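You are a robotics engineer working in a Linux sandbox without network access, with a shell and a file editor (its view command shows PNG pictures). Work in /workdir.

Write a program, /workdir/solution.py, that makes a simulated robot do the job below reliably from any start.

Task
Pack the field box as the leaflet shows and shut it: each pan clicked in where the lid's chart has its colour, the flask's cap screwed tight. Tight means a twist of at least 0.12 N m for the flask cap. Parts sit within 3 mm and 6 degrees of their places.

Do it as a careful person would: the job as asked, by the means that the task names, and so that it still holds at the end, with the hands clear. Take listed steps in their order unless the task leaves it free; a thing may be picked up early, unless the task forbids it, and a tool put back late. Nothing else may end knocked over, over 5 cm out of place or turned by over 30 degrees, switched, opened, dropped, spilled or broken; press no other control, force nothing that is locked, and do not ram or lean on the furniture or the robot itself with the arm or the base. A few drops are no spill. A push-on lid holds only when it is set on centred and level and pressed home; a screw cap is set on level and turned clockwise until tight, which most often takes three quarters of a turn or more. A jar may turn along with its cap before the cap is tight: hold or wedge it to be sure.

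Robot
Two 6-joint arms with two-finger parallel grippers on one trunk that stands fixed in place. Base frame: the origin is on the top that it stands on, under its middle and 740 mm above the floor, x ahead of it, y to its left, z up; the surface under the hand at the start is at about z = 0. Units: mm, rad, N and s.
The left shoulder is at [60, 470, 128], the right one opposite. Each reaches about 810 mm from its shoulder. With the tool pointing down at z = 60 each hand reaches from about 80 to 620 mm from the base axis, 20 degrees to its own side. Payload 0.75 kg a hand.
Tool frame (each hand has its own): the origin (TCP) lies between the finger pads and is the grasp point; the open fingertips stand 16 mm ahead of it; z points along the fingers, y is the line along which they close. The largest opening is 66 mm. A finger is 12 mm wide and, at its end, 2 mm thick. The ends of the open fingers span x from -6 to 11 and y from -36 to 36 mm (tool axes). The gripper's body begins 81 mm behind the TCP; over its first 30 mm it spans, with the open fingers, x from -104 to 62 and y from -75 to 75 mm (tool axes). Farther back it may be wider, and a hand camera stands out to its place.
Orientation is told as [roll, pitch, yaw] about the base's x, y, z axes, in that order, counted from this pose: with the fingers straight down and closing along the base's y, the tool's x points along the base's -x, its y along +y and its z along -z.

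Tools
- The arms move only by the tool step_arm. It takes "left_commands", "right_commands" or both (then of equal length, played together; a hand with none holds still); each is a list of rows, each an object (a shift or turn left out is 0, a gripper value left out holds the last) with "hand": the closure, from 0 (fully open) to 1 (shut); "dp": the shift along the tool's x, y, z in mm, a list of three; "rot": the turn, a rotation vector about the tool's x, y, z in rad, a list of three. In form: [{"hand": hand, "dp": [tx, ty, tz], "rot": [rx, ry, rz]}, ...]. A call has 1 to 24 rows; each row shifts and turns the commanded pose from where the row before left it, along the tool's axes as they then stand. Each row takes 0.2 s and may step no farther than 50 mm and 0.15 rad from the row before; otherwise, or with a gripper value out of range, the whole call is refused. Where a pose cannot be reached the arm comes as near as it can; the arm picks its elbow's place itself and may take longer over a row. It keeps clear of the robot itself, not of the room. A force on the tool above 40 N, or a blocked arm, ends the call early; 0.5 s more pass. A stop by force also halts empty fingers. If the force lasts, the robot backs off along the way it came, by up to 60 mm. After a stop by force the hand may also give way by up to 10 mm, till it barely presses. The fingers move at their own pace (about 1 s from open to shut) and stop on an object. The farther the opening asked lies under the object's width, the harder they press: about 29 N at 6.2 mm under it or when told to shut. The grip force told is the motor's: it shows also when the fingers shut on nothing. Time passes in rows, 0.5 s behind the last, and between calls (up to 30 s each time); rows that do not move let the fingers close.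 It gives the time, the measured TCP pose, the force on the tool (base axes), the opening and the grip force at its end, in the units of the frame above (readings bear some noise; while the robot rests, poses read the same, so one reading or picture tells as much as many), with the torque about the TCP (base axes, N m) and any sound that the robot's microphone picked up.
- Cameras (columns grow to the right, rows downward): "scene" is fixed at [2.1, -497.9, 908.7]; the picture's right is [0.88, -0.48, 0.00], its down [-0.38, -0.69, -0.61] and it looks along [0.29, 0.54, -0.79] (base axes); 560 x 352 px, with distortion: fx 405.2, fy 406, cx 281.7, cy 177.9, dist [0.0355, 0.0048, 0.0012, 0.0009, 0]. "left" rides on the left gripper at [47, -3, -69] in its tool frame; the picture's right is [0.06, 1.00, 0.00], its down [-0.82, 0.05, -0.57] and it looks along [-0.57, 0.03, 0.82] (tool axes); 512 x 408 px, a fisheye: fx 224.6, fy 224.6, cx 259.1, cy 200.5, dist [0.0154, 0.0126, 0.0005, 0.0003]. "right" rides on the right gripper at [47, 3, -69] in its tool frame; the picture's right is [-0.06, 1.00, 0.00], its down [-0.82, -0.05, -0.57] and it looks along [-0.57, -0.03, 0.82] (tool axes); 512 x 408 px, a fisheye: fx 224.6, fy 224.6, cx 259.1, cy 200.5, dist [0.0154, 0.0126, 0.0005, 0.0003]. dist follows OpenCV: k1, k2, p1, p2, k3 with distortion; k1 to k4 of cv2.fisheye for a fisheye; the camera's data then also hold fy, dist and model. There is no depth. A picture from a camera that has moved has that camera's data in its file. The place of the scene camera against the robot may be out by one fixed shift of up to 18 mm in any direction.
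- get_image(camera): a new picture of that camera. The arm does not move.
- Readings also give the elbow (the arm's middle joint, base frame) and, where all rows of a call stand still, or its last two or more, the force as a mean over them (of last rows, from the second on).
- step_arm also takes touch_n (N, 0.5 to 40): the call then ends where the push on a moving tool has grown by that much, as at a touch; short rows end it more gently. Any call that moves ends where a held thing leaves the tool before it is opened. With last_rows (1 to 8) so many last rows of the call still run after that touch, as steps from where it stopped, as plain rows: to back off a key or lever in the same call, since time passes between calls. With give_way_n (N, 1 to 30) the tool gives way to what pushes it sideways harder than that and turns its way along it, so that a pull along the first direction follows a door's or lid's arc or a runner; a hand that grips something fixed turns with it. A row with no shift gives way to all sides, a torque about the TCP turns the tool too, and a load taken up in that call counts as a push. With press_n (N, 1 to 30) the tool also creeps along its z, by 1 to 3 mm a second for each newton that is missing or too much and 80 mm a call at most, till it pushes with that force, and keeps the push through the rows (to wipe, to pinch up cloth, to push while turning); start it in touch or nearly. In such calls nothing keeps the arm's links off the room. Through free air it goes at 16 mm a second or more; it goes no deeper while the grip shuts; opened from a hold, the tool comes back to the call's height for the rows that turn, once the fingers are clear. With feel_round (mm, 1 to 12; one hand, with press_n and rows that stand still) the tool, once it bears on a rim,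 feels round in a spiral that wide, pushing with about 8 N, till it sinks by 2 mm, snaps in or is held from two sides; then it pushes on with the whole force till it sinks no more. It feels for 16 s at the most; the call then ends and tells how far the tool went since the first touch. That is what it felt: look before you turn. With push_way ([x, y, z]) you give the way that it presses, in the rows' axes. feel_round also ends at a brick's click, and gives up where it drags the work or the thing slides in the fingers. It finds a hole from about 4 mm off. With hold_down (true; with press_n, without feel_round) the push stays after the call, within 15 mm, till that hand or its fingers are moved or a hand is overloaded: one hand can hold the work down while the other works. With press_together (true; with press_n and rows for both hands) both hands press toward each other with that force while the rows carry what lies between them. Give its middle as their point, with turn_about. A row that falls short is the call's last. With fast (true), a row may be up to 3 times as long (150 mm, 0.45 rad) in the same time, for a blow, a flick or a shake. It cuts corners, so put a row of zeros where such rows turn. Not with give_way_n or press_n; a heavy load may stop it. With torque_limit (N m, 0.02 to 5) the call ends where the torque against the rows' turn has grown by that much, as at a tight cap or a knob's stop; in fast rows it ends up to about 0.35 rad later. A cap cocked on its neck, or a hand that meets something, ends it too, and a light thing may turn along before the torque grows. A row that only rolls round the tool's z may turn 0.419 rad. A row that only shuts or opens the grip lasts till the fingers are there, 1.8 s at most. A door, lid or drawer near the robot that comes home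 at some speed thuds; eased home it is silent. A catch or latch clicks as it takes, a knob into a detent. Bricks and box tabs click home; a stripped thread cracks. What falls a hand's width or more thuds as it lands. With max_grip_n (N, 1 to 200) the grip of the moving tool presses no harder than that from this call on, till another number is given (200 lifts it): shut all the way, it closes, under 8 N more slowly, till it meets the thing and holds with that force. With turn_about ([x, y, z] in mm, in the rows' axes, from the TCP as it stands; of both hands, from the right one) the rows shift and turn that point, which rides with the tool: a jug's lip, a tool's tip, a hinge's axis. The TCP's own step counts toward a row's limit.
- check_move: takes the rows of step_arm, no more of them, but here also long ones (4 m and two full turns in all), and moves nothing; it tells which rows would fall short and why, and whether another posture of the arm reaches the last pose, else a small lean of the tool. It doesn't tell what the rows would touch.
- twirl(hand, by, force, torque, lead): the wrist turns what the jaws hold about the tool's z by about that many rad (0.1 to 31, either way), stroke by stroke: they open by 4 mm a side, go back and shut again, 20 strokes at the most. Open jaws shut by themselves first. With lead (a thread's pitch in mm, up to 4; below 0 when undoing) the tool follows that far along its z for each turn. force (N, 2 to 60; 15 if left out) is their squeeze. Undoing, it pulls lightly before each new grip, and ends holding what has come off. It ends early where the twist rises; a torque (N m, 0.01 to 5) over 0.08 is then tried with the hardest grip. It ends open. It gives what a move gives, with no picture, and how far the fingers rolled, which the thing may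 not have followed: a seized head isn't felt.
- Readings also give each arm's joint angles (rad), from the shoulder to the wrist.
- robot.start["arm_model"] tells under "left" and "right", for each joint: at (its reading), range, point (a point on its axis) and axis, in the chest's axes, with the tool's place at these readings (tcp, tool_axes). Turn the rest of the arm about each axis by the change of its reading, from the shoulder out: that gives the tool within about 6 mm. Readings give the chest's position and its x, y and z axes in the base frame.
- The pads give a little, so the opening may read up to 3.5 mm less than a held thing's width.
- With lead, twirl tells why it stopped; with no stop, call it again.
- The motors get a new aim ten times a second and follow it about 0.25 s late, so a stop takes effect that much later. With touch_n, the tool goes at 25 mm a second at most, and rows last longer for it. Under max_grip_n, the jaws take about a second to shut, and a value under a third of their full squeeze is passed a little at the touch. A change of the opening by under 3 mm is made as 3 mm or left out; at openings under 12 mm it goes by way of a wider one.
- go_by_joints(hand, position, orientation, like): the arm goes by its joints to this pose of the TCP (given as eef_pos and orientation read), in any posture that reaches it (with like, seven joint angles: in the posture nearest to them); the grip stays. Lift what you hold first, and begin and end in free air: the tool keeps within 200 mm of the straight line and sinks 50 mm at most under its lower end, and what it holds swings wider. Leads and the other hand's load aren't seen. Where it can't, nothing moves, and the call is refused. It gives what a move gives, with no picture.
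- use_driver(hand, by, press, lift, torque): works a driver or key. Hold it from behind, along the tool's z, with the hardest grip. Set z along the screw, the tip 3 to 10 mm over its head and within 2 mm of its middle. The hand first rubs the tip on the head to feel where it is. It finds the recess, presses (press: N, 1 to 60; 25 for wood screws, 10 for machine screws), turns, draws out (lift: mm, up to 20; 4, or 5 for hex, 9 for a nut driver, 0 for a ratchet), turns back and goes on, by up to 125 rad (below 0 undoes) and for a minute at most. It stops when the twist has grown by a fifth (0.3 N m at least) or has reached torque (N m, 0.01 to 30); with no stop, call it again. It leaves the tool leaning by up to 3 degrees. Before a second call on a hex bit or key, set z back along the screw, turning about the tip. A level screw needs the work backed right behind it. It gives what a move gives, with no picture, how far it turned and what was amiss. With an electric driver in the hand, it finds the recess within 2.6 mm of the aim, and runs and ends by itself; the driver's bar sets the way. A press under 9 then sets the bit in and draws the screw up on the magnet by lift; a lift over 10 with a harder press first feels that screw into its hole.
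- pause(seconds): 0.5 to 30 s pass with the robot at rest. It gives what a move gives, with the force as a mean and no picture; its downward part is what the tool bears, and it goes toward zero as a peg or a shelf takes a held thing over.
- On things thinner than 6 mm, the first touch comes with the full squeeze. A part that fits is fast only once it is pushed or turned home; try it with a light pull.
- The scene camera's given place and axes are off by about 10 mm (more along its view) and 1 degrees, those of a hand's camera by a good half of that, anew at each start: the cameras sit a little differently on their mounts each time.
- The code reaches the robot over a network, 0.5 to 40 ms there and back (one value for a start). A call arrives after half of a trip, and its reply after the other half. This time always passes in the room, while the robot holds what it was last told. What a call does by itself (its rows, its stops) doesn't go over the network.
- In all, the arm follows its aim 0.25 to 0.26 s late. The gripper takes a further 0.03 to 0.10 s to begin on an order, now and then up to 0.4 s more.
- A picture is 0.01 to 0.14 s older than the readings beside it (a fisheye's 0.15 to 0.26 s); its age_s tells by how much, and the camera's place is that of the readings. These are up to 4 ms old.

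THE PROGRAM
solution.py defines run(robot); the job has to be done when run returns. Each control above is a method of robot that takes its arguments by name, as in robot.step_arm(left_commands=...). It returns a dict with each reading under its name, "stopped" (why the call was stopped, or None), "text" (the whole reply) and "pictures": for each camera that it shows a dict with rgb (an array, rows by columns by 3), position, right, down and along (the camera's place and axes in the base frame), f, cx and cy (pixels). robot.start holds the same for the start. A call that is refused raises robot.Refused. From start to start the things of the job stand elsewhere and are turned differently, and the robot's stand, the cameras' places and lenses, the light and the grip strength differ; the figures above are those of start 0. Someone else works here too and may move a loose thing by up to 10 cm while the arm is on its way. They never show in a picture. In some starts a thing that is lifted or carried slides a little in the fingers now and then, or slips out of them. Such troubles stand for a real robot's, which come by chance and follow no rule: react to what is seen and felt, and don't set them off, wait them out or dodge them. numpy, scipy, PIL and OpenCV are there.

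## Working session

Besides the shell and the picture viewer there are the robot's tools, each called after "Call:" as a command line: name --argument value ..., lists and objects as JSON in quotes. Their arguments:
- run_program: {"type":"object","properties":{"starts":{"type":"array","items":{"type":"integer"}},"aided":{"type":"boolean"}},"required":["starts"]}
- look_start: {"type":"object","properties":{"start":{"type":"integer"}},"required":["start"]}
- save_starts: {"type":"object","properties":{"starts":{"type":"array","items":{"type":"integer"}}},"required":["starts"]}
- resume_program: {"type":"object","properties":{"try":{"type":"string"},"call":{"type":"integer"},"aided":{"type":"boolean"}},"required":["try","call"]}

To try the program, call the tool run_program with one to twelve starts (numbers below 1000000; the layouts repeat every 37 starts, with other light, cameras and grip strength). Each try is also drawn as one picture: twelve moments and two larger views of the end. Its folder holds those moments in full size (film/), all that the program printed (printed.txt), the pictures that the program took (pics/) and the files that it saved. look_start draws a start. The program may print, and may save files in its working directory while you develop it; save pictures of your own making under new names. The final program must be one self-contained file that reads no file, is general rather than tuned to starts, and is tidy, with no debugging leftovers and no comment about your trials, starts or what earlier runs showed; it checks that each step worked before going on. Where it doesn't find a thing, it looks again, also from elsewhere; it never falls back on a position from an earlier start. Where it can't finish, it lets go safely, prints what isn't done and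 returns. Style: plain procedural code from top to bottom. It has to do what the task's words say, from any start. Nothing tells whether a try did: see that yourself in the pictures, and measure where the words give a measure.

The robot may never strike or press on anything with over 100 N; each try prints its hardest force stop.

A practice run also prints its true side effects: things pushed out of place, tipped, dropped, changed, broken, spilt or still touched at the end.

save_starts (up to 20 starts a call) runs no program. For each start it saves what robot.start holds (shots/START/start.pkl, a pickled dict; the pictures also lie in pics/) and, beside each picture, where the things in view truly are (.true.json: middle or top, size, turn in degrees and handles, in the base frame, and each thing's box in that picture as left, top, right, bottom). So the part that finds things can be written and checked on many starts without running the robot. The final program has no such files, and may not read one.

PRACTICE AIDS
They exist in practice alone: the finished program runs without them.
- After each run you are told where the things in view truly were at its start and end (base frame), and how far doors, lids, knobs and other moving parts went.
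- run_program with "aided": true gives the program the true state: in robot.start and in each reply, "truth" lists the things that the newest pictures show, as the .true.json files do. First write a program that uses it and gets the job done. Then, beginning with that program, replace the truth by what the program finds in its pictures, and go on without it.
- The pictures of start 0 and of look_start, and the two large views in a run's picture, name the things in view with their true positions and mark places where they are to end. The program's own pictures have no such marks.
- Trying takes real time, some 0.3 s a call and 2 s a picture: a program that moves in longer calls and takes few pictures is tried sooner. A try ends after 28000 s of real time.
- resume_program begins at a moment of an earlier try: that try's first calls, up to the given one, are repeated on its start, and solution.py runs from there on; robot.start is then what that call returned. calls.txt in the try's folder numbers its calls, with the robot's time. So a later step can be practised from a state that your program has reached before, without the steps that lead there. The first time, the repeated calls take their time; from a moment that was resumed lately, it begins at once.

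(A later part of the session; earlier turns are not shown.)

```bash
cd /workdir && cat src/b_vision.py
```

```text
# ------------------------------------------------------------------ seeing

FINGER_UP = np.array([0.199, 0.436, -1])
FINGER_DOWN = np.array([-0.353, 0.095, -1])


def finger_corners(opening):
    """For each finger the ends of its tip and the edges that rise from them."""
    for side in (1, -1):
        mirror = np.array([1, side, 1])
        yield (side, mirror * [9.1, opening / 2 + 1.7, 0], mirror * FINGER_UP,
               mirror * [-0.8, opening / 2, 0], mirror * FINGER_DOWN)


def finger_marks(opening):
    marks = []
    for side, outer, up, inner, down in finger_corners(opening):
        lines = np.vstack([along(outer + 30 * up, outer + 2 * up, 10),
                           along(inner + [7.5, 0, 0], inner + [1.5, 0, 0], 6),
                           along(inner + 2 * down, inner + 35 * down, 10)])
        marks.append(lines * [1, 1, 1, side, side, side])
    return np.vstack(marks)


def view_of(hand, picture, reply):
    rgb = np.asarray(picture["rgb"], np.float32)
    return {"hand": hand, "lens": {k: picture[k] for k in ("f", "fy", "cx", "cy", "dist")},
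            "rgb": rgb, "grey": np.log(rgb.mean(2) + 4), "opening": reply[hand + "_width"],
            "joints": read_joints(hand, reply)}


def look(hand):
    return view_of(hand, W["robot"].get_image(camera=hand)["pictures"][hand], W["reply"])


def tips_in(view, state=None):
    hand = view["hand"]
    return forward(shoulder_of(hand, state), view["joints"] + offsets(hand, state))


def camera_in(view):
    return tips_in(view) @ W[view["hand"]]["mount"]


def find_mount(hand, views):
    """Finds where the camera sits on the hand from the outlines of the fingers."""
    picture = W["robot"].start["pictures"][hand]
    axes = Rotation.from_matrix(np.array([picture[k] for k in ("right", "down", "along")]).T).as_matrix()
    given = inv(read_pose(hand, W["robot"].start)) @ pose(axes, picture["position"])
    shifts = np.array(list(itertools.product(np.arange(-18, 18.1, 1.5), repeat=3)))
    score = 0
    for view in views:
        marks = finger_marks(view["opening"])
        normals = line_pixels(view["lens"], moved(inv(given), marks))[1]
        pixels = project(view["lens"], apply(inv(given), marks[:, :3] - shifts[:, None]))
        grey = cv2.GaussianBlur(view["grey"], (0, 0), 1.5)
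        score += np.clip(sample(grey, pixels + 2 * normals) - sample(grey, pixels - 2 * normals), -0.2, 0.3).mean(1)

    def mount(x):
        return shifted(given @ pose(turned(x[3:])), x[:3])

    def marks_at(x, view):
        return moved(inv(mount(x)), finger_marks(view["opening"]))

    x = np.r_[shifts[score.argmax()], 0, 0, 0]
    for reach in (2.5, 1.5, 1.0):
        seen = [trace(v["lens"], np.sqrt(v["rgb"].mean(2)), marks_at(x, v), reach) for v in views]
        x = solve(lambda y: np.concatenate([line_errors(v["lens"], marks_at(y, v), found)[contrast > 0.15]
                                            for v, (found, contrast) in zip(views, seen)]),
                  x, [5, 5, 6, 0.008, 0.008, 0.008], 0.4)[0]
    W[hand]["mount"] = mount(x)


def open_pixels(view):
    """A mask of the picture without the fingers and the dark border."""
    if "open" not in view:
        lens, camera = view["lens"], inv(W[view["hand"]]["mount"])
        mask = np.zeros(view["grey"].shape, np.uint8)
        cv2.circle(mask, (int(lens["cx"]), int(lens["cy"])), 246, 1, -1)
        rise = np.linspace(0, 1, 20)[:, None]
        for side, outer, up, inner, down in finger_corners(view["opening"]):
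            rim = np.vstack([(outer + 75 * rise * up)[::-1], inner + 95 * rise * down])
            pixels = np.vstack([project(lens, apply(camera, rim)), [[lens["cx"] + side * 400, 500]]])
            cv2.fillPoly(mask, [np.round(pixels).astype(np.int32)], 0)
        view["open"] = cv2.erode(mask, np.ones((7, 7), np.uint8), borderValue=0).astype(np.float32)
    return view["open"]


def hidden(eye, points, solids):
    """Which points lie behind one of the solids, seen from the eye."""
    behind = np.zeros(len(points), bool)
    for _, T, half in solids:
        start, ends = apply(inv(T), eye), apply(inv(T), points)
        a, b = (-half - start) / (ends - start + 1e-9), (half - start) / (ends - start + 1e-9)
        enters, leaves = np.minimum(a, b).max(1), np.maximum(a, b).min(1)
        behind |= (enters < leaves) & (enters < 1) & (leaves > 0)
    return behind


def in_sight(view, camera, points, solids=()):
    pixels = project(view["lens"], apply(inv(camera), points))
    return (sample(open_pixels(view), pixels) > 0.99) & ~hidden(camera[:3, 3], points, solids)


def balanced(view):
    """The picture without its colour cast."""
    if "balanced" not in view:
        pixels = cv2.blur(view["rgb"], (3, 3))[open_pixels(view) > 0] + 3
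        pixels = pixels[pixels.max(1) < 252]
        pixels = pixels[pixels.min(1) >= np.percentile(pixels.min(1), 90)]
        view["balanced"] = (view["rgb"] + 3) / np.median(pixels / pixels.mean(1, keepdims=True), 0)
    return view["balanced"]


def hue_axis(hue):
    return np.cos(np.radians(hue - np.array([0, 120, 240], np.float32))) / 1.5


def likeness(rgb, white, colour):
    """How well each pixel has a colour, from 0 to 1."""
    hue, saturations, values = colour
    top = rgb.max(-1) + 1e-3
    result = 1
    for measure, (low, high) in ((1 - rgb.min(-1) / top, saturations), (top / white, values)):
        result = result * np.clip(0.5 + np.minimum(measure - low if low else 1, high - measure) / 0.08, 0, 1)
    if hue is not None:
        off = np.arctan2(rgb @ hue_axis(hue + 90), rgb @ hue_axis(hue))
        result = result * np.clip(2 - abs(off) / 0.12, 0, 1)
    return result


def contrast_image(view, colour):
    """An image that is darker on things of this colour than round them."""
    rgb = balanced(view)
    weights = np.full(3, 1 / 3) if colour[0] is None else -hue_axis(colour[0])
    return rgb @ weights.astype(np.float32) / np.percentile(rgb[::4, ::4], 85)


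# --------------------------------------------------------------- searching

MAP_STEP = 1.25


def map_of(view, centre, reach, level):
    """The picture laid onto a level plane round a point, as a map whose rows follow y."""
    x, y = (c + np.arange(-reach, reach, MAP_STEP) for c in centre[:2])
    points = np.stack(np.broadcast_arrays(x[None], y[:, None], level), -1)
    camera = camera_in(view)
    pixels = project(view["lens"], apply(inv(camera), points)).astype(np.float32)
    rgb, seen = (cv2.remap(image, pixels, None, cv2.INTER_LINEAR) for image in (balanced(view), open_pixels(view)))
    seen = (seen > 0.99) & (norm(points[..., :2] - camera[:2, 3], axis=-1) < 1.5 * camera[2, 3])
    if W["lid"] is not None:
        lid = solid("lid", lid_pose(W["lid"]), -136, 136, -151, 3, -3, 31)
        coarse = points[::2, ::2]
        behind = hidden(camera[:3, 3], coarse.reshape(-1, 3), [lid]).reshape(coarse.shape[:2])
        seen &= ~behind.repeat(2, 0).repeat(2, 1)[:len(y), :len(x)]
    rgb = cv2.GaussianBlur(rgb, (0, 0), 0.7)
    white = cv2.blur(cv2.dilate(rgb.min(2) * seen, np.ones((45, 45))), (11, 11))
    white = np.maximum(white, 0.75 * np.percentile(balanced(view)[::4, ::4].min(2), 97))
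    return {"x": x, "y": y, "rgb": rgb, "white": white, "seen": seen}


def ridges_in(plan):
    """Thin bright lines on a plain ground, from -1 to 1."""
    grey, rgb = np.log(plan["rgb"].mean(2) + 1), cv2.GaussianBlur(plan["rgb"], (0, 0), 2)
    ridges = cv2.GaussianBlur(grey, (0, 0), 0.9) - cv2.GaussianBlur(grey, (0, 0), 3)
    return np.clip(ridges / 0.03, -1, 1) * (rgb.max(2) < 1.2 * rgb.min(2))


def search(plan, image, unseen, pattern, yaws):
    """For each yaw the best score of a pattern on a map with its x, y and yaw, the best first."""
    image = np.where(plan["seen"], image, unseen).astype(np.float32)
    half = int(norm(np.vstack(pattern)[:, :2], axis=1).max() / MAP_STEP) + 2
    matches = []
    for yaw in yaws:
        kernel = np.zeros((2 * half + 1,) * 2, np.float32)
        for points, sign in zip(pattern, (1, -1)):
            cells = np.round(points @ rot_z(yaw).T / MAP_STEP).astype(int) + half
            np.add.at(kernel, (cells[:, 1], cells[:, 0]), sign / max(len(points), 1))
        _, score, _, (i, j) = cv2.minMaxLoc(cv2.filter2D(image, -1, kernel, borderType=cv2.BORDER_REPLICATE))
        matches.append((score, plan["x"][i], plan["y"][j], yaw))
    return sorted(matches, reverse=True)


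def search_box(view, centre, reach, yaws):
    """The x, y and yaw at which the pattern of the box's ribs matches the picture best."""
    plan = map_of(view, centre, reach, 7)
    return search(plan, ridges_in(plan), 0, lines(RIBS), yaws)[0][1:]


def search_tray(view):
    """The score and pose of the tray under the camera."""
    plan = map_of(view, camera_in(view)[:3, 3], 260, 12)
    rim = cv2.GaussianBlur(likeness(plan["rgb"], plan["white"], TRAY_RIM), (0, 0), 1.5)
    pattern = [lines(outline(-x, x, -y, y, 0, 8, 15))[0] for x, y in (TRAY_HALF, TRAY_HALF - 8)]
    score, *place = search(plan, rim, 0, pattern, np.radians(np.arange(-90, 90, 2)))[0]
    return score, flat(*place)


def support(point):
    """The height of the table or tray at a point."""
    return TRAY_FLOOR * any((abs(apply(inv(T), point)[:2]) < TRAY_HALF).all() for T in W["trays"])


def find_part(view, plan, name):
    """How well a part is seen on a map of a picture, from 0 to 1, and its pose."""
    part, best, tried = PARTS[name], (0, None), []
    period = 2 * PI / part["turns"]
    if part["colour"] is None:
        image, unseen = ridges_in(plan), 0
    else:
        image, unseen = likeness(plan["rgb"], plan["white"], part["colour"]), 0.3
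        if (image * plan["seen"]).sum() < 50:
            return best
    for score, x, y, yaw in search(plan, image, unseen, part["pattern"],
                                   np.arange(0, period, min(0.2, 6 / part["size"][0]))):
        if score < 0.5 or len(tried) == 5 or best[0] > 0.9:
            break
        if all(np.hypot(x - a, y - b) > 10 or abs(wrap(yaw - c, period)) > 0.45 for a, b, c in tried):
            tried.append((x, y, yaw))
            T = flat(x, y, yaw, support([x, y, 0]) + part.get("rests", 0))
            T, share = fit_part(view, name, T, [5, 5, 2, 0.01, 0.01, 0.3])
            best = max(best, (0.7 * share + 0.3 * score, T), key=first)
    return best


# ----------------------------------------------------------------- fitting

def part_features(view, name, eye):
    """Groups of (marks, image, is a ridge) that a part shows to an eye in its own frame."""
    part = PARTS[name]
    if name == "insert":
        return [(WELLS, view["grey"], True)]
    image = contrast_image(view, part["colour"])
    return [(silhouette(points, eye), image, False) for points in part["shapes"]]


def fit(lens, groups, seen_from, y, reaches):
    """Fits a pose with six standard normal parameters to the lines in a picture.

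    Returns the parameters, their information, and how many marks were met.
    """
    def errors(y):
        T = seen_from(y)
        return np.concatenate([line_errors(lens, moved(T, marks), found)[contrast > 0.02]
                               for (marks, _, _), (found, contrast) in zip(groups, traced)])

    for reach in reaches:
        traced = [trace(lens, image, moved(seen_from(y), marks), reach, ridge) for marks, image, ridge in groups]
        y, info = solve(errors, y, np.ones(6), reach / 2.5)
    middle = apply(seen_from(y), np.vstack([g[0] for g in groups])[:, :3].mean(0))
    return y, info, (abs(errors(y)) < max(0.5, 0.5 * lens["f"] / norm(middle))).sum()


def best_shift(lens, groups, seen_from, reach):
    """The level shift of the marks, up to `reach`, with which they meet a picture's lines best."""
    shifts = grid(-reach, reach, -reach, reach, spacing=1.2)
    score = 0
    for marks, image, ridge in groups:
        marks = moved(seen_from, marks)
        across = line_pixels(lens, marks)[1] * lens["f"] / norm(marks[:, :3], axis=1, keepdims=True)
        pixels = project(lens, marks[:, :3] + (shifts @ seen_from[:3, :3].T)[:, None])
        image = cv2.GaussianBlur(image, (0, 0), 1.0)
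        before, after = (sample(image, pixels + s * across) for s in ((-2.5, 2.5) if ridge else (-1, 1)))
        response = sample(image, pixels) - np.maximum(before, after) if ridge else after - before
        score += np.clip(response / 0.1, 0, 1).sum(1)
    return shifts[(score * (1 - 0.1 * (norm(shifts, axis=1) / reach) ** 2)).argmax()]


def in_view(view, T, groups, solids):
    """The groups, in a frame at T, without the marks that are hidden."""
    groups = [(marks[in_sight(view, camera_in(view), apply(T, marks[:, :3]), solids)], image, ridge)
              for marks, image, ridge in groups]
    return [g for g in groups if len(g[0])]


def fit_part(view, name, T, spread, reaches=(5, 3, 1.5)):
    """Fits a part near the pose T. Returns its pose and the share of its marks that were met."""
    camera, share = camera_in(view), 0
    middle = pose(t=(0, 0, PARTS[name]["size"][2] / 2))
    for _ in range(2):
        groups = part_features(view, name, apply(inv(T), camera[:3, 3]))
        total = sum(len(g[0]) for g in groups)
        groups = in_view(view, T, groups, lid_solids())
        if not groups:
            return T, 0
        start = inv(camera) @ T @ middle
        y, _, met = fit(view["lens"], groups, lambda y: start @ from_vector(y * spread) @ inv(middle),
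                        np.zeros(6), reaches)
        result = T @ middle @ from_vector(y * spread) @ inv(middle)
        T, reaches = result, reaches[1:]
        share = met / max(sum(len(g[0]) for g in groups), 0.4 * total)
    return T, share


def box_features(view):
    """The ribs and the packed pans that should be in sight, in the box's frame."""
    box, held = box_pose(), W[view["hand"]]["held"]
    solids = lid_solids() + (part_solids(held[0], tips_in(view) @ held[1], 3) if held else [])
    others = {name: part_solids(name, place_of(name), 2.5) for name in W["boxed"]}
    groups = in_view(view, box, [(RIBS, view["grey"], True)], sum(others.values(), solids))
    for name, T in W["boxed"].items():
        if name in PANS:
            eye = apply(inv(box @ T), camera_in(view)[:3, 3])
            paint = [(moved(T, marks[::2]), image, ridge) for marks, image, ridge in part_features(view, name, eye)]
            groups += in_view(view, box, paint, sum((s for n, s in others.items() if n not in PANS), solids))
    return groups


def fit_box(view, guess=None):
    """Fits the box in a picture, and refines the arm's offsets and the box's place with it.

    Returns the pose of the fingertips in the box's frame, or None if the fit is poor.
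    """
    state, mount = W["state"], W[view["hand"]]["mount"]
    expected = inv(box_pose()) @ tips_in(view)
    slopes = np.stack([to_vector(inv(expected) @ inv(box_pose(state + d)) @ tips_in(view, state + d)) / 1e-5
                       for d in np.eye(len(state)) * 1e-5], 1)
    root = np.linalg.cholesky(slopes @ W["spread"] @ slopes.T + np.diag([1, 1, 0.7, 0.004, 0.004, 0.005]) ** 2)
    groups = box_features(view)
    total = sum(len(g[0]) for g in groups)
    if total < 20:
        return None
    start = expected if guess is None else inv(guess) @ tips_in(view)
    start = shifted(start, -best_shift(view["lens"], groups, inv(start @ mount), 12))
    y, info, met = fit(view["lens"], groups, lambda y: inv(expected @ from_vector(root @ y) @ mount),
                       inv(root) @ to_vector(inv(expected) @ start), (4, 3, 2, 1.4))
    view["fit"] = (int(met), total, y)
    if met < 0.65 * total:
        return None
    gain = W["spread"] @ slopes.T @ inv(root).T
    W["state"] = state + gain @ y
    W["spread"] = W["spread"] - gain @ (np.eye(6) - inv(np.eye(6) + info / 2)) @ gain.T
    return expected @ from_vector(root @ y)


def reset_box(place):
    W["state"], W["spread"] = np.r_[W["state"][:18], place], W["spread"].copy()
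    W["spread"][18:], W["spread"][:, 18:] = 0, 0
    W["spread"][18:, 18:] = np.diag([20, 20, 0.1]) ** 2


def find_box(view):
    """As fit_box, but the box is searched for if it is no longer where it was."""
    W["spread"][18:, 18:] += np.diag([0.4, 0.4, 0.002]) ** 2
    seen = fit_box(view)
    if seen is None:
        before = W["state"], W["spread"]
        reset_box(search_box(view, W["state"][18:20], 260, W["state"][20] + np.radians(np.arange(-40, 41, 2))))
        seen = fit_box(view)
        note("box searched", W["state"][18:], view.get("fit"))  #dev
        if seen is None:
            W["state"], W["spread"] = before
    return seen
```

```bash
cd /workdir && cat src/c_plan.py src/d_motion.py
```

```text
# ---------------------------------------------------------------- planning

OPEN_WIDTH, PAD_MIDDLE, REACH, RELAY_COST = 66.0, 3.5, 599.0, 7.0
EXITS = np.vstack([[0, 0, 35], ring(0, 0, 30, 30, 8)[:, :3], ring(0, 0, 20, 55, 8)[:, :3]])


def shell(x0, x1, y0, y1, z0, z1, spacing=14):
    points = grid(x0, x1, y0, y1, z0, z1, spacing)
    return points[(np.isclose(points, [x0, y0, z0]) | np.isclose(points, [x1, y1, z1])).any(1)]


HAND_BODY = np.vstack([shell(-20, 20, -76, 76, -113, -88), shell(38, 62, -16, 16, -108, -80),
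                       shell(-116, -58, -21, 21, -155, -108), shell(-58, 25, -30, 30, -150, -113, 20),
                       shell(-35, 35, -35, 35, -240, -150, 24)])


@functools.lru_cache(maxsize=64)
def hand_points(opening):
    """Points on the fingers and the gripper's body, in the frame of the fingertips."""
    points = [HAND_BODY]
    for h in (0, 3, 7, 12, 18, 25, 33, 42, 52, 63, 75):
        k = min(h, 63)
        rim = grid(-1 - 0.4 * k, 9.5 + 0.35 * k, opening / 2 + 0.09 * k, opening / 2 + 2 + 0.43 * k, -h, -h, 5 + h / 4)
        points += [rim, rim * [1, -1, 1]]
    return np.vstack(points)


def obstacles(skip=()):
    """All that an arm has to keep clear of, but for the things named."""
    here, box = np.eye(4), box_pose()
    solids = [solid("table", here, -500, 900, -900, 900, -50, 0), solid("pole", here, -60, 60, -60, 60, 0, 900)]
    for base in (flat(*shoulder_of(hand)[:2], k * PI / 4) for hand in HANDS for k in range(4)):
        solids += [solid("base", base, -102, 102, -42, 42, 0, 20), solid("base", base, -74, 74, -31, 31, 0, 190)]
    x, y = TRAY_HALF
    for T in W["trays"]:
        solids += [solid("tray", T, *block, 0, 12) for block in (
            (-x, x, -y, 7 - y), (-x, x, y - 7, y), (-x, 7 - x, -y, y), (x - 7, x, -y, y))]
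    if W["trays"]:
        far = np.vstack([apply(T, grid(-x, x, -y, y, spacing=999)) for T in W["trays"]]).max(0)
        solids += [solid("leaflet", pose(rot_y(0.45), (far[0] + 8, 0, 0)), 0, 300, -260, 330, -50, 320),
                   solid("wall", here, -500, 900, far[1] + 90, 900, 0, 900)]
    if W["lid"] is not None:
        solids += [(name, T, half + 3) for name, T, half in lid_solids()]
        solids += [solid("floor", box, -133, 133, -73, 73, 0, 7)]
        solids += [solid("box", box, *block) for block in (
            (-133, 133, -73, -70.5, 0, 13), (-133, 133, 70.5, 76, 0, 15), (-133, -130.5, -73, 73, 0, 13),
            (130.5, 133, -73, 73, 0, 13), (24, 30, 9.5, 15.5, 0, 31), (-124.5, -118.5, 9.5, 15.5, 0, 31),
            (24, 27, -63, -46, 0, 17), (-120, -117, -63, -46, 0, 17),
            (-21.5, -15.5, -63.5, -45.5, 0, 16), (-77.5, -71.5, -63.5, -45.5, 0, 16))]
    for name in [*W["loose"], *W["boxed"]]:
        solids += part_solids(name, place_of(name))
    return [s for s in solids if s[0] not in skip]


def distances(cloud, solids):
    """How near each point is to a solid, up to 40 mm."""
    least = np.full(len(cloud), 40.0)
    low, high = cloud.min(0), cloud.max(0)
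    for _, T, half in solids:
        extent = abs(T[:3, :3]) @ half + 40
        if (T[:3, 3] + extent > low).all() and (T[:3, 3] - extent < high).all():
            outside = abs((cloud - T[:3, 3]) @ T[:3, :3]) - half
            least = np.minimum(least, norm(np.maximum(outside, 0), axis=1) + np.minimum(outside.max(1), 0))
    return least


def clearances(hand, angles, points, solids):
    """For each set of joint angles, how near the points on the hand and the forearm come to a solid."""
    rooms = []
    for q in angles:
        elbow, wrist, T = arm_points(shoulder_of(hand), q)
        cloud = np.vstack([apply(T, points), np.linspace(elbow, wrist, 12) - [0, 0, 28]])
        low = cloud[:, 2] < T[2, 3] + 45
        rooms.append(min(distances(half, solids).min() for half in (cloud[low], cloud[~low])))
    return np.array(rooms)


def stretch(hand, T):
    return norm(apply(T, [0, 0, -WRIST_TO_TCP - TCP_TO_TIP]) - shoulder_of(hand))


def within_reach(hand, T):
    q = joints_for(hand, T) - offsets(hand)
    return stretch(hand, T) < REACH and (q > JOINT_LOW).all() and (q < JOINT_HIGH).all()


def part_points(name):
    x, y, z = np.array(PARTS[name]["size"]) / [2, 2, 1]
    return shell(-x, x, -y, y, 0, z, 11)


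def rise_of(name):
    """How far the hand goes straight up from a part's place before it may go sideways."""
    part = PARTS[name]
    return max(part["entry"] + 8, part["size"][2] - part["hold"] + 5)


def way_in(hand, name, T, G, opening, solids):
    """How awkward it is to come down to a part at T with the grip G, and the roomy pose to come from."""
    poses = [raised(T @ G, share * rise_of(name)) for share in (0.05, 0.5, 1)]
    if not all(within_reach(hand, P) for P in poses):
        return np.inf, None
    points = hand_points(opening)
    room = clearances(hand, [joints_for(hand, P) for P in poses], points, solids).min()
    if room < 0.5:
        return np.inf, None
    cost = max(0, 6 - room) ** 2 / 8 + (max(0, stretch(hand, poses[0]) - 560) / 22) ** 2
    points, best = np.vstack([points, apply(inv(G), part_points(name))]), (np.inf, None)
    for shift in EXITS:
        way = [shifted(poses[-1], share * shift) for share in (0.3, 0.65, 1)]
        if within_reach(hand, way[-1]):
            rooms = clearances(hand, [joints_for(hand, P) for P in way], points, solids)
            lack = max(0, *([min(room, 6), 10, 18] - rooms))
            if rooms.min() > 0:
                best = min(best, (cost + lack ** 2 / 30 + norm(shift[:2]) / 200, way[-1]), key=first)
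            if lack == 0:
                break
    return best


def grips_of(name):
    """The ways to hold a part: (cost, pose of the fingertips in the part's frame, width)."""
    part = PARTS[name]
    for axis, place, across, cost in part["grips"]:
        for yaw in np.arange(0, 2 * PI, PI / 6 if name == "cap" else PI) + (1 - axis) * PI / 2:
            for lean in np.radians([0, 10, -10, 20, -20, 30, -30]):
                G = pose(rot_z(yaw) @ DOWN @ rot_y(lean), (place, 0, part["hold"] + 4 * abs(np.sin(lean))))
                yield cost + (lean / 0.25) ** 2, G @ pose(t=(-PAD_MIDDLE, 0, 0)), across


def seats_of(name):
    """The poses in the box's frame in which a part is rightly packed."""
    turns = PARTS[name]["turns"]
    return [W["seats"][name] @ flat(0, 0, 2 * PI * k / turns) for k in range(turns)]


def near_loose(name):
    return obstacles((name, "table"))


def near_seat(name):
    return obstacles((name, "table", "floor") + (("flask",) if name == "cap" else ()))


def wrist_cost(hand, a, b):
    return 0.15 * abs(joints_for(hand, a)[5] - joints_for(hand, b)[5])


def best_seat(hand, name, G, across, start, solids):
    """The cost and the seat of the best way to pack a part that is held with the grip G."""
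    return min(((way_in(hand, name, box_pose() @ seat, G, across + 5, solids)[0]
                 + wrist_cost(hand, start, box_pose() @ seat @ G), seat) for seat in seats_of(name)), key=first)


def free_spots(name):
    """Poses in which a part can be laid down in the open, those between the arms first."""
    solids, points = obstacles((name, "table")), part_points(name)
    spots = sorted(grid(90, 450, -390, 390, spacing=30),
                   key=lambda p: max(norm(p[:2] - SHOULDER[hand][:2]) for hand in HANDS))
    for spot in spots:
        for yaw in np.arange(0, 2 * PI / min(2, PARTS[name]["turns"]), PI / 4):
            T = flat(*spot[:2], yaw, support(spot))
            if distances(apply(T, points), solids).min() > 14:
                yield T


def plan_move(name):
    """The hand, grip and width to take a part with, and whether it has to be laid down on the way.

    Returns them with the spot to lay it on, or with None if it can go straight to its seat.
    """
    T, loose, boxed = place_of(name), near_loose(name), near_seat(name)
    takes, puts, direct = [], [], (np.inf,)
    for hand in HANDS:
        for index, (cost, G, across) in enumerate(grips_of(name)):
            if cost < direct[0]:
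                take = cost + W["failed"].get((name, hand, index), 0) + way_in(hand, name, T, G, across + 9, loose)[0]
                put = best_seat(hand, name, G, across, T @ G, boxed)[0]
                takes.append((take, hand, index, G, across))
                puts.append((cost + put, hand, index, G, across))
                direct = min(direct, (take + put, hand, index, G, across, None), key=first)
    takes, puts = (sorted((way for way in ways if way[0] < np.inf), key=first)[:6] for ways in (takes, puts))
    best = direct
    if takes and puts:
        least = takes[0][0] + puts[0][0] + RELAY_COST
        for spot in itertools.islice(free_spots(name), 160):
            if best[0] < least + 1.5:
                break
            lay, lift = (min(((way[0] + way_in(way[1], name, spot, way[3], way[4] + 9, loose)[0], *way[1:])
                              for way in ways), key=first) for ways in (takes, puts))
            best = min(best, (lay[0] + lift[0] + RELAY_COST, *lay[1:], spot), key=first)
    note("plan", name, best[0], direct[0], best[1:3], to_vector(best[3]) if best[0] < np.inf else None, best[-1] if best[-1] is None or best[0] == np.inf else best[-1][:3, 3])  #dev
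    if best[0] == np.inf:
        raise Trouble("no arm can take the %s to its place" % name)
    return best[1:]


def between(hand, a, b, stride):
    """Joint angles evenly spaced from a to b, with the hand's places about `stride` apart."""
    way = max(norm(pose_at(hand, a)[:3, 3] - pose_at(hand, b)[:3, 3]), abs(b - a)[[0, 3, 4, 5]].max() * 320,
              abs(b - a)[[1, 2]].max() * 150)
    return list(np.linspace(a, b, int(way / stride) + 2)[1:])


def at_height(hand, q, height):
    """The joint angles with the fingertips raised to a height, drawn in if that is out of reach."""
    T = pose_at(hand, q)
    T = raised(T, max(0, height - T[2, 3]))
    inward = unit((shoulder_of(hand) - T[:3, 3]) * [1, 1, 0])
    while stretch(hand, T) > REACH - 4:
        T = shifted(T, 3 * inward)
    raised_angles = joints_for(hand, T)
    raised_angles[5] = q[5] + wrap(raised_angles[5] - q[5])
    return raised_angles


def find_path(hand, start, goal, points, solids):
    """Joint angles that lead from start to goal clear of the solids, as low as they can."""
    def room_on(stops):
        path = [q for a, b in zip(stops, stops[1:]) for q in between(hand, a, b, 20)]
        places = np.array([pose_at(hand, q)[:3, 3] for q in path])
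        wanted = np.minimum(20, np.min([room + 0.08 * norm(places - pose_at(hand, q)[:3, 3], axis=1) - 1.5
                                        for q, room in zip((start, goal), ends)], 0))
        return (clearances(hand, path, points, solids) - wanted).min()

    ends = np.minimum(20, clearances(hand, [start, goal], points, solids))
    routes = [[start, goal]]
    for height in (55, 80, 120, 165, 200, 240):
        a, b = at_height(hand, start, height), at_height(hand, goal, height)
        routes += [[start, a, b, goal], [start, a, np.r_[b[:5], a[5]], b, goal], [start, a, np.r_[a[:5], b[5]], b, goal]]
    generator = np.random.default_rng(0)
    for _ in range(60):
        a, b = (at_height(hand, q, generator.uniform(100, 260)) for q in (start, goal))
        a, b = (np.clip(q + generator.normal(size=6) * [0.1, 0.1, 0.1, 0, 0.1, 0.4], JOINT_LOW, JOINT_HIGH) for q in (a, b))
        routes.append([start, a, b, goal])
    best = (-np.inf, None)
    for stops in routes:
        best = max(best, (room_on(stops), stops), key=first)
        if best[0] >= 0:
            break
    note("path", [r is best[1] for r in routes].index(True), best[0], ends)  #dev
    if best[0] < -12:
        raise Trouble("no free way for the %s arm" % hand)
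    return [q for a, b in zip(best[1], best[1][1:]) if abs(a - b).max() > 1e-3 for q in between(hand, a, b, 40) + [b]]


# ------------------------------------------------------------------ moving

# How far each soft joint trails its command, and how far it yields to a torque of 1 N m.
PLAY = np.array([3.5, 8, 6.5, 3, 3, 1.5]) * 1e-3
YIELD = 0.55 / np.array([43, 265, 227, 10, 37, 10])


def opening_of(hand):
    return W["reply"][hand + "_width"]


def force_on(hand):
    return np.array(W["reply"].get(hand + "_mean force") or W["reply"][hand + "_wrist_force"])


def step(hand, rows, **options):
    """Plays rows on one hand, notes the sounds, and returns why the call stopped early, if it did."""
    W["reply"] = W["robot"].step_arm(**{hand + "_commands": rows}, **options)
    heard = [line for line in W["reply"]["text"].splitlines() if line.startswith("heard")]
    W["sounds"] += heard
    if heard or W["reply"]["stopped"]: note("step", heard, W["reply"]["stopped"])  #dev
    return W["reply"]["stopped"]


def aimed_joints(hand):
    return backward(SHOULDER[hand], W[hand]["aim"]) + offsets(hand)


def command(hand, angles, stride=45, rest=1, **options):
    """Aims the joints at a list of angles in turn. Returns why the arm stopped early, if it did."""
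    rows, aim = [], W[hand]["aim"]
    for q in angles:
        here, aim = aim, forward(SHOULDER[hand], q - offsets(hand))
        move = to_vector(TIP @ inv(here) @ aim @ inv(TIP))
        count = int(max(norm(move[:3]) / stride, norm(move[3:]) / 0.145)) + 1
        rows += [{"dp": (turned(move[3:] * i / count).T @ move[:3] / count).tolist(),
                  "rot": (move[3:] / count).tolist()} for i in range(count)]
    rows += [{"dp": [0, 0, 0]}] * rest
    for k in range(0, len(rows), 24):
        stopped = step(hand, rows[k:k + 24], **options)
        if stopped:
            W[hand]["aim"] = forward(SHOULDER[hand], read_joints(hand, W["reply"]) + W[hand]["sag"])
            return stopped
    W[hand]["aim"] = aim
    return None


def move_through(hand, angles, learn=0.5, **options):
    """Takes the joints through a list of angles, with the lead that their sag and friction need.

    In free air the sag is learnt anew from where the joints come to rest.
    """
    sag, start = W[hand]["sag"], joints(hand)
    ways = np.clip(wrap(np.diff([start, *angles], axis=0)) / 0.001, -1, 1)
    for k in range(1, len(ways)):
        ways[k] = np.where(ways[k] == 0, ways[k - 1], ways[k])
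    stopped = command(hand, np.array(angles) + sag + ways * PLAY, **options)
    if learn and not stopped:
        lag = wrap(aimed_joints(hand) - joints(hand))
        went = wrap(joints(hand) - start)
        way = ways[-1] if len(angles) > 1 else np.sign(went)
        W[hand]["sag"] = np.where(abs(went) > 0.002, sag + learn * (lag - way * PLAY - sag),
                                  np.clip(sag, lag - PLAY - 0.002, lag + PLAY + 0.002))
    return stopped


def move_to(hand, goal, **options):
    """Takes the fingertips straight to a pose nearby."""
    here = tips(hand)
    shift, turn = goal[:3, 3] - here[:3, 3], turn_of(goal[:3, :3] @ here[:3, :3].T)
    shares = np.linspace(0, 1, int(max(norm(shift) / 25, norm(turn) / 0.14)) + 2)[1:]
    return move_through(hand, [joints_for(hand, pose(turned(s * turn) @ here[:3, :3], here[:3, 3] + s * shift))
                               for s in shares], **options)


def miss_of(T, goal, point):
    return np.r_[apply(T, point) - apply(goal, point), turn_of(T[:3, :3] @ goal[:3, :3].T)]


def slopes_at(hand, point):
    """How a point of the hand shifts, and the hand turns, with each joint."""
    q = joints(hand)
    return np.stack([miss_of(pose_at(hand, q + d), tips(hand), point) / 1e-5 for d in np.eye(6) * 1e-5], 1)


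def nudge(hand, goal, point=(0, 0, 0), **options):
    """A small step that brings a point of the hand to its place at the goal pose.

    It is made with the joints that have least play, as long as the hand hardly tilts by that.
    """
    scales = np.array([0.2, 0.2, 0.8, 0.015, 0.015, 0.008])
    miss, slopes = miss_of(tips(hand), goal, point) / scales, slopes_at(hand, point) / scales[:, None]
    for used in ([3, 4, 5], [0, 3, 4, 5], [1, 3, 4, 5], [0, 1, 3, 4, 5]):
        change = np.zeros(6)
        change[used] = np.linalg.lstsq(slopes[:, used], -miss, rcond=None)[0]
        if abs(miss + slopes @ change).max() < 0.8 and abs(change).max() < 0.03:
            return move_through(hand, [joints(hand) + change], **options)
    return move_to(hand, goal, **options)


def settle(hand, goal, tolerance, point=(0, 0, 0), tries=6):
    """Nudges the hand until the point is within a sideways tolerance of its goal."""
    for attempt in range(tries + 1):
        miss = miss_of(tips(hand), goal, point)
        note("  settle", miss * [1, 1, 1, 57.3, 57.3, 57.3], W[hand]["sag"] * 1e3)  #dev
        if norm(miss[:2]) < tolerance and abs(miss[2]) < max(1, tolerance) and norm(miss[3:]) < 0.012 + 0.01 * tolerance:
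            return True
        if attempt == tries or nudge(hand, goal, point):
            return False


def bear(hand, force, point=(0, 0, 0), torque=(0, 0, 0), **options):
    """Moves the aim so that a point of the hand, which rests on something, pushes on it that much more."""
    torques = slopes_at(hand, point).T @ np.r_[np.array(force) / 1000, torque]
    return command(hand, [aimed_joints(hand) + YIELD * torques], **{"stride": 4, "rest": 2, **options})


def lower(hand, goal, point=(0, 0, 0), limit=5.0):
    """Goes down to a pose until the hand is there or rests on something. Returns how far above it ends."""
    sag, idle = W[hand]["sag"], force_on(hand)[2]
    for _ in range(12):
        height = miss_of(tips(hand), goal, point)[2]
        if height < 0.3 or force_on(hand)[2] - idle > limit:
            break
        stopped = nudge(hand, raised(goal, max(-0.7, height - 5)), point, rest=2)
        note("  lower", miss_of(tips(hand), goal, point) * DEG, force_on(hand))  #dev
        if stopped:
            break
    W[hand]["sag"] = sag
    return miss_of(tips(hand), goal, point)[2]


def relax(hand):
    """Takes the push off the hand where it stands."""
    command(hand, [joints(hand) + W[hand]["sag"]])


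def carried_points(hand):
    points, held = hand_points(opening_of(hand)), W[hand]["held"]
    if held:
        points = np.vstack([points, apply(held[1], part_points(held[0]))])
    return points


def travel(hand, goal, skip=()):
    """Takes the fingertips to a pose through free air."""
    path = find_path(hand, joints(hand), joints_for(hand, goal), carried_points(hand), obstacles(skip))
    stopped = move_through(hand, path or [joints(hand)], learn=0.9)
    if stopped:
        raise Trouble("the %s arm was stopped on its way: %s" % (hand, stopped))


def set_fingers(hand, opening, **options):
    step(hand, [{"hand": float(np.clip(1 - opening / OPEN_WIDTH, 0, 1))}], **options)
```

```bash
cd /workdir && cat src/e_survey.py src/f_handle.py exp2.py dev.py res.py sheet.py
```

```text
# ------------------------------------------------------------ looking round

SIDE = {"left": 1, "right": -1}
HIGH = 210.0


def down_at(x, y, z, yaw=0.0):
    return pose(rot_z(yaw) @ DOWN, (x, y, z))


def park(hand):
    """Takes a hand out of the other's way."""
    if SIDE[hand] * tips(hand)[1, 3] < 350 or tips(hand)[2, 3] < 150:
        travel(hand, down_at(260, SIDE[hand] * 420, HIGH))


def call_on(hand):
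    park(HANDS[1 - HANDS.index(hand)])


def look_from(hand, x, y, z=HIGH, yaw=None):
    """A picture from above a point, or from as near to there as the arm reaches."""
    call_on(hand)
    toward = np.array([x, y]) - SHOULDER[hand][:2]
    x, y = SHOULDER[hand][:2] + unit(toward) * np.clip(norm(toward), 230, np.sqrt(585 ** 2 - (z + 88) ** 2))
    travel(hand, down_at(x, y, z, np.arctan2(toward[1], toward[0]) if yaw is None else yaw))
    return look(hand)


def spot_parts(view, names, seen):
    """Adds the parts that a picture shows better than those before it to `seen`."""
    plan = map_of(view, camera_in(view)[:3, 3], 220, 16)
    for name in names:
        if seen.get(name, (0,))[0] < 0.9:
            seen[name] = max(seen.get(name, (0.6, None)), find_part(view, plan, name), key=first)


def read_chart(views):
    """The pan for each socket as the lid's chart has it, or None while a patch has not been seen."""
    scores = np.zeros((len(CHART), len(PANS)))
    for view, lid in views:
        camera = camera_in(view)
        for k, middle in enumerate(CHART):
            patch = grid(-9, 9, -12, 12, spacing=3) + middle
            paper = grid(21, 23, -12, 12, spacing=3) * [-np.sign(middle[0]), 1, 1] + middle
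            colours = [sample(balanced(view), project(view["lens"], apply(inv(camera) @ lid, points)))
                       [in_sight(view, camera, apply(lid, points))] for points in (patch, paper)]
            if len(colours[0]) > 30 and len(colours[1]) > 8:
                rgb = np.median(colours[0], 0) / np.median(colours[1], 0)
                scores[k] = np.maximum(scores[k], [likeness(rgb, 1, PARTS[name]["colour"]) for name in PANS])
    sockets, pans = linear_sum_assignment(-scores)
    note("chart", scores[sockets, pans], pans)  #dev
    return [PANS[k] for k in pans] if scores[sockets, pans].min() > 0.3 else None


def locate_box(hand):
    """Searches for the box from above, all round the table's middle. Returns the picture that shows it."""
    places = [(250, 30), (180, 90), (320, 100), (200, -40)]
    for x, y in ([W["state"][18:20]] if W["lid"] else []) + places:
        view = look_from(hand, x, y)
        before = W["state"], W["spread"], W["lid"]
        W["lid"] = None
        reset_box(search_box(view, (x, y), 290, np.radians(np.arange(0, 360, 2.5))))
        W["lid"] = before[2] or LID_OPEN
        if fit_box(view) is not None:
            return view
        W["state"], W["spread"], W["lid"] = before
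    raise Trouble("the box was not found")


def view_box(hand, u, v, z, yaw=None):
    """Looks at the box from above a point of it. Returns the picture and the lid's pose in it."""
    view = look_from(hand, *apply(box_pose(), [u, v, 0])[:2], z, yaw)
    seen = find_box(view)
    if seen is None:
        view = locate_box(hand)
        seen = inv(box_pose()) @ tips_in(view)
    return view, seen


def survey():
    """Finds the box, the trays and the parts, and reads the chart."""
    robot, views = W["robot"], {}
    for hand in HANDS:
        views[hand] = [look_from(hand, x, SIDE[hand] * 310, yaw=0) for x in (200, 360)]
        find_mount(hand, [view_of(hand, robot.start["pictures"][hand], robot.start)] + views[hand])
    locate_box("left")
    pictures, order = [], None
    for count, (u, v, turn) in enumerate([(-70, -40, 0.9), (70, -40, -0.9), (0, -70, 0), (-50, -70, -1.4), (50, -70, 1.4),
                                          (0, -20, 1.4), (0, -20, -1.4)]):
        toward = apply(box_pose(), [u, v, 0]) - SHOULDER["left"]
        pictures.append(view_box("left", u, v, 185, np.arctan2(toward[1], toward[0]) + turn))
        order = read_chart([(view, tips_in(view) @ inv(seen) @ inv(box_pose()) @ lid_pose(W["lid"]))
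                            for view, seen in pictures])
        if order and count:
            break
    else:
        raise Trouble("the lid's chart could not be read")
    W["seats"].update(zip(order, PAN_SOCKETS))
    for u, v in ((70, -30), (-70, -30)):
        view_box("right", u, v, 185)
    W["trays"] = [T for score, T in (max(map(search_tray, views[hand]), key=first) for hand in HANDS) if score > 0.1]
    seen = {}
    for view in views["left"] + views["right"]:
        spot_parts(view, PARTS, seen)
    W["loose"] = {name: T for name, (_, T) in seen.items() if T is not None}
    note("survey", W["state"], {k: (round(float(q), 2), None if T is None else T[:3, 3]) for k, (q, T) in seen.items()})  #dev
    return order


def begin(robot):
    W.clear()
    W.update(robot=robot, reply=robot.start, state=np.zeros(21), spread=np.diag(np.r_[ARM_SPREAD, ARM_SPREAD, 1, 1, 1] ** 2),
             lid=None, boxed={}, loose={}, trays=[], failed={}, sounds=[],
             seats={name: part["seat"] for name, part in PARTS.items()})
    for hand in HANDS:
        W[hand] = {"aim": read_pose(hand, robot.start), "sag": np.zeros(6), "held": None}


# ------------------------------------------------------- taking and putting

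def same_way_round(name, T, like):
    """Of the poses in which a part looks the same, the one turned most like another."""
    turns = PARTS[name]["turns"]
    return min((T @ flat(0, 0, 2 * PI * k / turns) for k in range(turns)), key=lambda X: abs(wrap(yaw_of(X) - yaw_of(like))))


def grasp(hand, name, G, across):
    """Takes a part and lifts it clear. Returns False if it has to be planned for anew."""
    T = place_of(name)
    call_on(hand)
    set_fingers(hand, across + 12, max_grip_n=PARTS[name]["squeeze"])
    gate = way_in(hand, name, T, G, across + 9, near_loose(name))[1]
    travel(hand, gate)
    view = look(hand)
    quality, found = find_part(view, map_of(view, T[:3, 3], 35 + PARTS[name]["size"][0] / 2, T[2, 3] + PARTS[name]["level"]), name)
    note("seen", name, quality, None if found is None else found[:3, 3] - T[:3, 3], truth(name))  #dev
    if quality < 0.6:
        W["loose"].pop(name, None)
        return False
    found = same_way_round(name, found, T)
    W["loose"][name] = T = flat(*found[:2, 3], yaw_of(found), found[2, 3])
    cost, gate = way_in(hand, name, T, G, across + 9, near_loose(name))
    if cost == np.inf or norm(gate[:3, 3] - tips(hand)[:3, 3]) > 45:
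        return False
    above = raised(T @ G, rise_of(name))
    settle(hand, above, 1.5)
    settle(hand, T @ G, 1.5, tries=2)
    set_fingers(hand, 0)
    note("closed", opening_of(hand), W["reply"][hand + "_gripper_force"])  #dev
    H = inv(G)
    H[2, 3] = (inv(tips(hand)) @ T)[2, 3]
    W[hand]["held"] = (name, H)
    del W["loose"][name]
    move_to(hand, above, rest=0, learn=0)
    move_to(hand, gate)
    return True


def sight(hand):
    """Looks at the held part and the box. Returns the box's pose as this arm sees it."""
    name, H = W[hand]["held"]
    view = look(hand)
    T, share = fit_part(view, name, tips_in(view) @ H, [1, 3, 1.5, 0.03, 0.02, 0.03], (4, 2, 1))
    W[hand]["held"] = (name, inv(tips_in(view)) @ T)
    seen = find_box(view)
    note("sight", share, to_vector(inv(H) @ W[hand]["held"][1]) * DEG, view.get("fit"))  #dev
    return tips_in(view) @ inv(seen)


def aim_at(hand, seat):
    """From a new picture, the pose that puts the held part on a seat, and the part's foot in the hand."""
    box = sight(hand)
    name, H = W[hand]["held"]
    note("hover", to_vector(inv(box @ seat) @ tips(hand) @ H) * DEG, (inv(H))[:3, 3], truth(name))  #dev
    return box @ seat @ inv(H), H[:3, 3]


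def bring(hand, name, across):
    """Carries the held part to just over its seat. Returns the seat and the way out."""
    G = inv(W[hand]["held"][1])
    seat = best_seat(hand, name, G, across, tips(hand), near_seat(name))[1]
    travel(hand, way_in(hand, name, box_pose() @ seat, G, across + 5, near_seat(name))[1])
    box = sight(hand)
    G = inv(W[hand]["held"][1])
    gate = way_in(hand, name, box @ seat, G, across + 5, near_seat(name))[1]
    move_to(hand, raised(box @ seat @ G, rise_of(name)))
    settle(hand, raised(box @ seat @ G, PARTS[name]["entry"] + 4), 1.2, inv(G)[:3, 3], 3)
    return seat, gate


def snapped(since):
    return any("snap" in sound or "click" in sound for sound in W["sounds"][since:])


def press_home(hand, point, most):
    """Pushes down harder and harder, until something snaps in or gives way. Returns whether it snapped."""
    since, start = len(W["sounds"]), tips(hand)
    for _ in range(10):
        lack = most - force_on(hand)[2]
        if lack < 1 or miss_of(tips(hand), start, point)[2] < -3.5:
            break
        stopped = bear(hand, [0, 0, -np.clip(lack, 4, 10)], point)
        note("  press", miss_of(tips(hand), start, point)[:3], force_on(hand))  #dev
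        if stopped or snapped(since):
            break
    relax(hand)
    return snapped(since)


def let_go(hand, across):
    name, H = W[hand]["held"]
    set_fingers(hand, across + 5)
    W[hand]["held"] = None
    return tips(hand) @ H


def put_in(hand, name, across):
    """Sets the held part into its seat, lets go and backs off."""
    seat, gate = bring(hand, name, across)
    entry, since = PARTS[name]["entry"], len(W["sounds"])
    for attempt in range(5):
        goal, point = aim_at(hand, seat)
        settle(hand, raised(goal, entry + 2), 0.7, point)
        height = lower(hand, goal, point)
        if name not in PANS:
            relax(hand)
            if height < entry - 1.5:
                break
        elif snapped(since) or press_home(hand, point, 27):
            break
        else:
            goal, point = aim_at(hand, seat)
            miss = miss_of(tips(hand), goal, point)
            if norm(miss[:2]) < 1.6 and miss[2] < entry - 0.5:
                break
        move_to(hand, raised(goal, entry + 4), learn=0)
    else:
        raise Trouble("the %s does not go into its place" % name)
    goal = tips(hand)
    if name not in PANS: sight(hand); note("down", truth(name))  #dev
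    W["boxed"][name] = inv(box_pose()) @ let_go(hand, across)
    move_to(hand, raised(goal, rise_of(name)), learn=0)
    if name in PANS and not snapped(since):
        set_fingers(hand, 0)
        top = raised(goal, PARTS[name]["size"][2] - PARTS[name]["hold"])
        lower(hand, raised(top, -3))
        press_home(hand, (4, 0, 0), 37)
        move_to(hand, raised(goal, rise_of(name)), learn=0)
        set_fingers(hand, across + 5)
    move_to(hand, gate)
    view = look(hand)
    W["boxed"][name] = seat
    box = tips_in(view) @ inv(find_box(view))
    T, share = fit_part(view, name, box @ seat, [2, 2, 2, 0.1, 0.1, 0.1], (4, 2, 1))
    note("after", name, snapped(since), share, to_vector(inv(box @ seat) @ T) * DEG, truth(name))  #dev

def run(robot):
    begin(robot); survey()
    for name in ['tangerine pan', 'opera pan', 'black pan', 'flask', 'sponge', 'tube', 'brush', 'eraser', 'insert']:
        note('=====', name)
        try:
            for i in range(3):
                h, index, G, across, spot = plan_move(name)
                if grasp(h, name, G, across): break
            put_in(h, name, across)
        except Exception as e:
            import traceback; note(traceback.format_exc()[-600:]); 
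            if any(W[h]['held'] for h in HANDS): return
import sys,pickle,glob,time,types
for f in sorted(glob.glob('src/[a-h]_*.py')): exec(compile(open(f).read(),f,'exec'))
from sheet import sheet,plot
np.set_printoptions(precision=2,suppress=True,linewidth=200)
ld=lambda f:pickle.load(open(f,'rb'))
def lv(f):
    d=ld(f); v=view_of(d['hand'],d['pic'],d['r']); v['truth']=d.get('truth'); v['r']=d['r']; return v
def fresh(n):
    st=ld(f'shots/{n%37}/start.pkl'); W.clear()
    W.update(robot=types.SimpleNamespace(start=st),reply=st,state=np.zeros(21),spread=np.diag(np.r_[ARM_SPREAD,ARM_SPREAD,1,1,1]**2),left={"held":None},right={"held":None},lid=None,boxed={},loose={},trays=[])
    return st
def draw(v,sets,k=2,gam=0.7):
    im=(255*(cv2.resize(v['rgb'],None,fx=k,fy=k,interpolation=cv2.INTER_CUBIC).clip(0,255)/255)**gam).astype(np.uint8)
    for i,P in enumerate(sets):
        for q in P: cv2.circle(im,tuple(int(a) for a in (q+.5)*k),1,[(255,0,0),(0,255,0),(0,90,255),(255,255,0)][i%4],-1)
    return im
def note(*a): print(*a)
def lw(run,n):
    import glob as g
    dr=g.glob('runs/%03d_*'%run)[0]; d=ld(f'{dr}/V_{n}.pkl'); W.clear(); W.update(d['W']); W['reply']=d['r']
    v=view_of(d['hand'],d['pic'],d['r']); v['truth']=d.get('truth'); return v
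def px(v,T,marks): return project(v['lens'],apply(inv(camera_in(v))@T,marks[:,:3]))
def save(ims,out='tmp/o.png'):
    from PIL import Image
    Image.fromarray(np.hstack(ims) if isinstance(ims,list) else ims).save(out)
# usage: python3 res.py RUN VIEW  -> writes state.py (W as saved with that view) and prints the call number
import sys,glob,pickle,base64,zlib
run,n=int(sys.argv[1]),int(sys.argv[2])
dr=glob.glob('runs/%03d_*'%run)[0]; d=pickle.load(open(f'{dr}/V_{n}.pkl','rb'))
w={k:v for k,v in d['W'].items() if k!='truth'}
open('state.py','w').write("\nimport base64, zlib\ndef restore(robot):\n    W.update(pickle.loads(zlib.decompress(base64.b64decode(%r))))\n    W.update(robot=robot, reply=robot.start)\n"%base64.b64encode(zlib.compress(pickle.dumps(w))))
calls=[l.split() for l in open(dr+'/calls.txt')]
t=d['r']['time']
c=[l for l in calls if l[-1]=='step_arm' or l[-1] in('go_by_joints','pause','twirl')]
c=[l for l in c if abs(float(l[1])-t)<0.051]
print(dr, 'call', c[-1][0] if c else None, 'time', t)
import sys,pickle,numpy as np,cv2
from PIL import Image
def load(f):
    if f.endswith('.pkl'): return pickle.load(open(f,'rb'))['pic']['rgb']
    return np.array(Image.open(f).convert('RGB'))
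def sheet(ims,out,cols=3,scale=1.0,crop=None,gam=0.7,labels=None):
    T=[]
    for i,im in enumerate(ims):
        if crop: im=im[crop[1]:crop[3],crop[0]:crop[2]]
        im=cv2.resize(im,None,fx=scale,fy=scale,interpolation=cv2.INTER_CUBIC)
        im=(255*(im/255.)**gam).astype(np.uint8).copy()
        if labels: cv2.putText(im,str(labels[i]),(3,14),0,0.5,(255,255,0),1)
        T.append(im)
    H=max(t.shape[0] for t in T);W=max(t.shape[1] for t in T)
    o=np.zeros((H*((len(T)+cols-1)//cols),W*cols,3),np.uint8)
    for i,t in enumerate(T): o[i//cols*H:i//cols*H+t.shape[0],i%cols*W:i%cols*W+t.shape[1]]=t
    Image.fromarray(o).save(out)
def plot(series,W=300,H=200,title='',lines=False):
    im=np.full((H,W,3),255,np.uint8)
    X=np.concatenate([np.asarray(s[0],float) for s in series]);Y=np.concatenate([np.asarray(s[1],float) for s in series])
    x0,x1,y0,y1=X.min(),X.max()+1e-9,Y.min(),Y.max()+1e-9
    f=lambda x,y:(int(8+(x-x0)/(x1-x0)*(W-16)),int(H-16-(y-y0)/(y1-y0)*(H-34)))
    if x0<0<x1: cv2.line(im,f(0,y0),f(0,y1),(190,190,190))
    if y0<0<y1: cv2.line(im,f(x0,0),f(x1,0),(190,190,190))
    C=[(220,0,0),(0,150,0),(0,0,220),(200,120,0),(150,0,150),(0,150,150)]
    for i,(x,y) in enumerate(series):
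        P=[f(a,b) for a,b in zip(x,y)]
        for k,p in enumerate(P):
            cv2.circle(im,p,2,C[i%6],-1)
            if lines and k: cv2.line(im,P[k-1],p,C[i%6])
    cv2.putText(im,f'{title} y {y0:.3g}..{y1:.3g}',(3,12),0,0.42,(0,0,0),1); cv2.putText(im,f'x {x0:.3g}..{x1:.3g}',(3,H-3),0,0.42,(0,0,0),1)
    cv2.rectangle(im,(0,0),(W-1,H-1),(0,0,0)); return im
```

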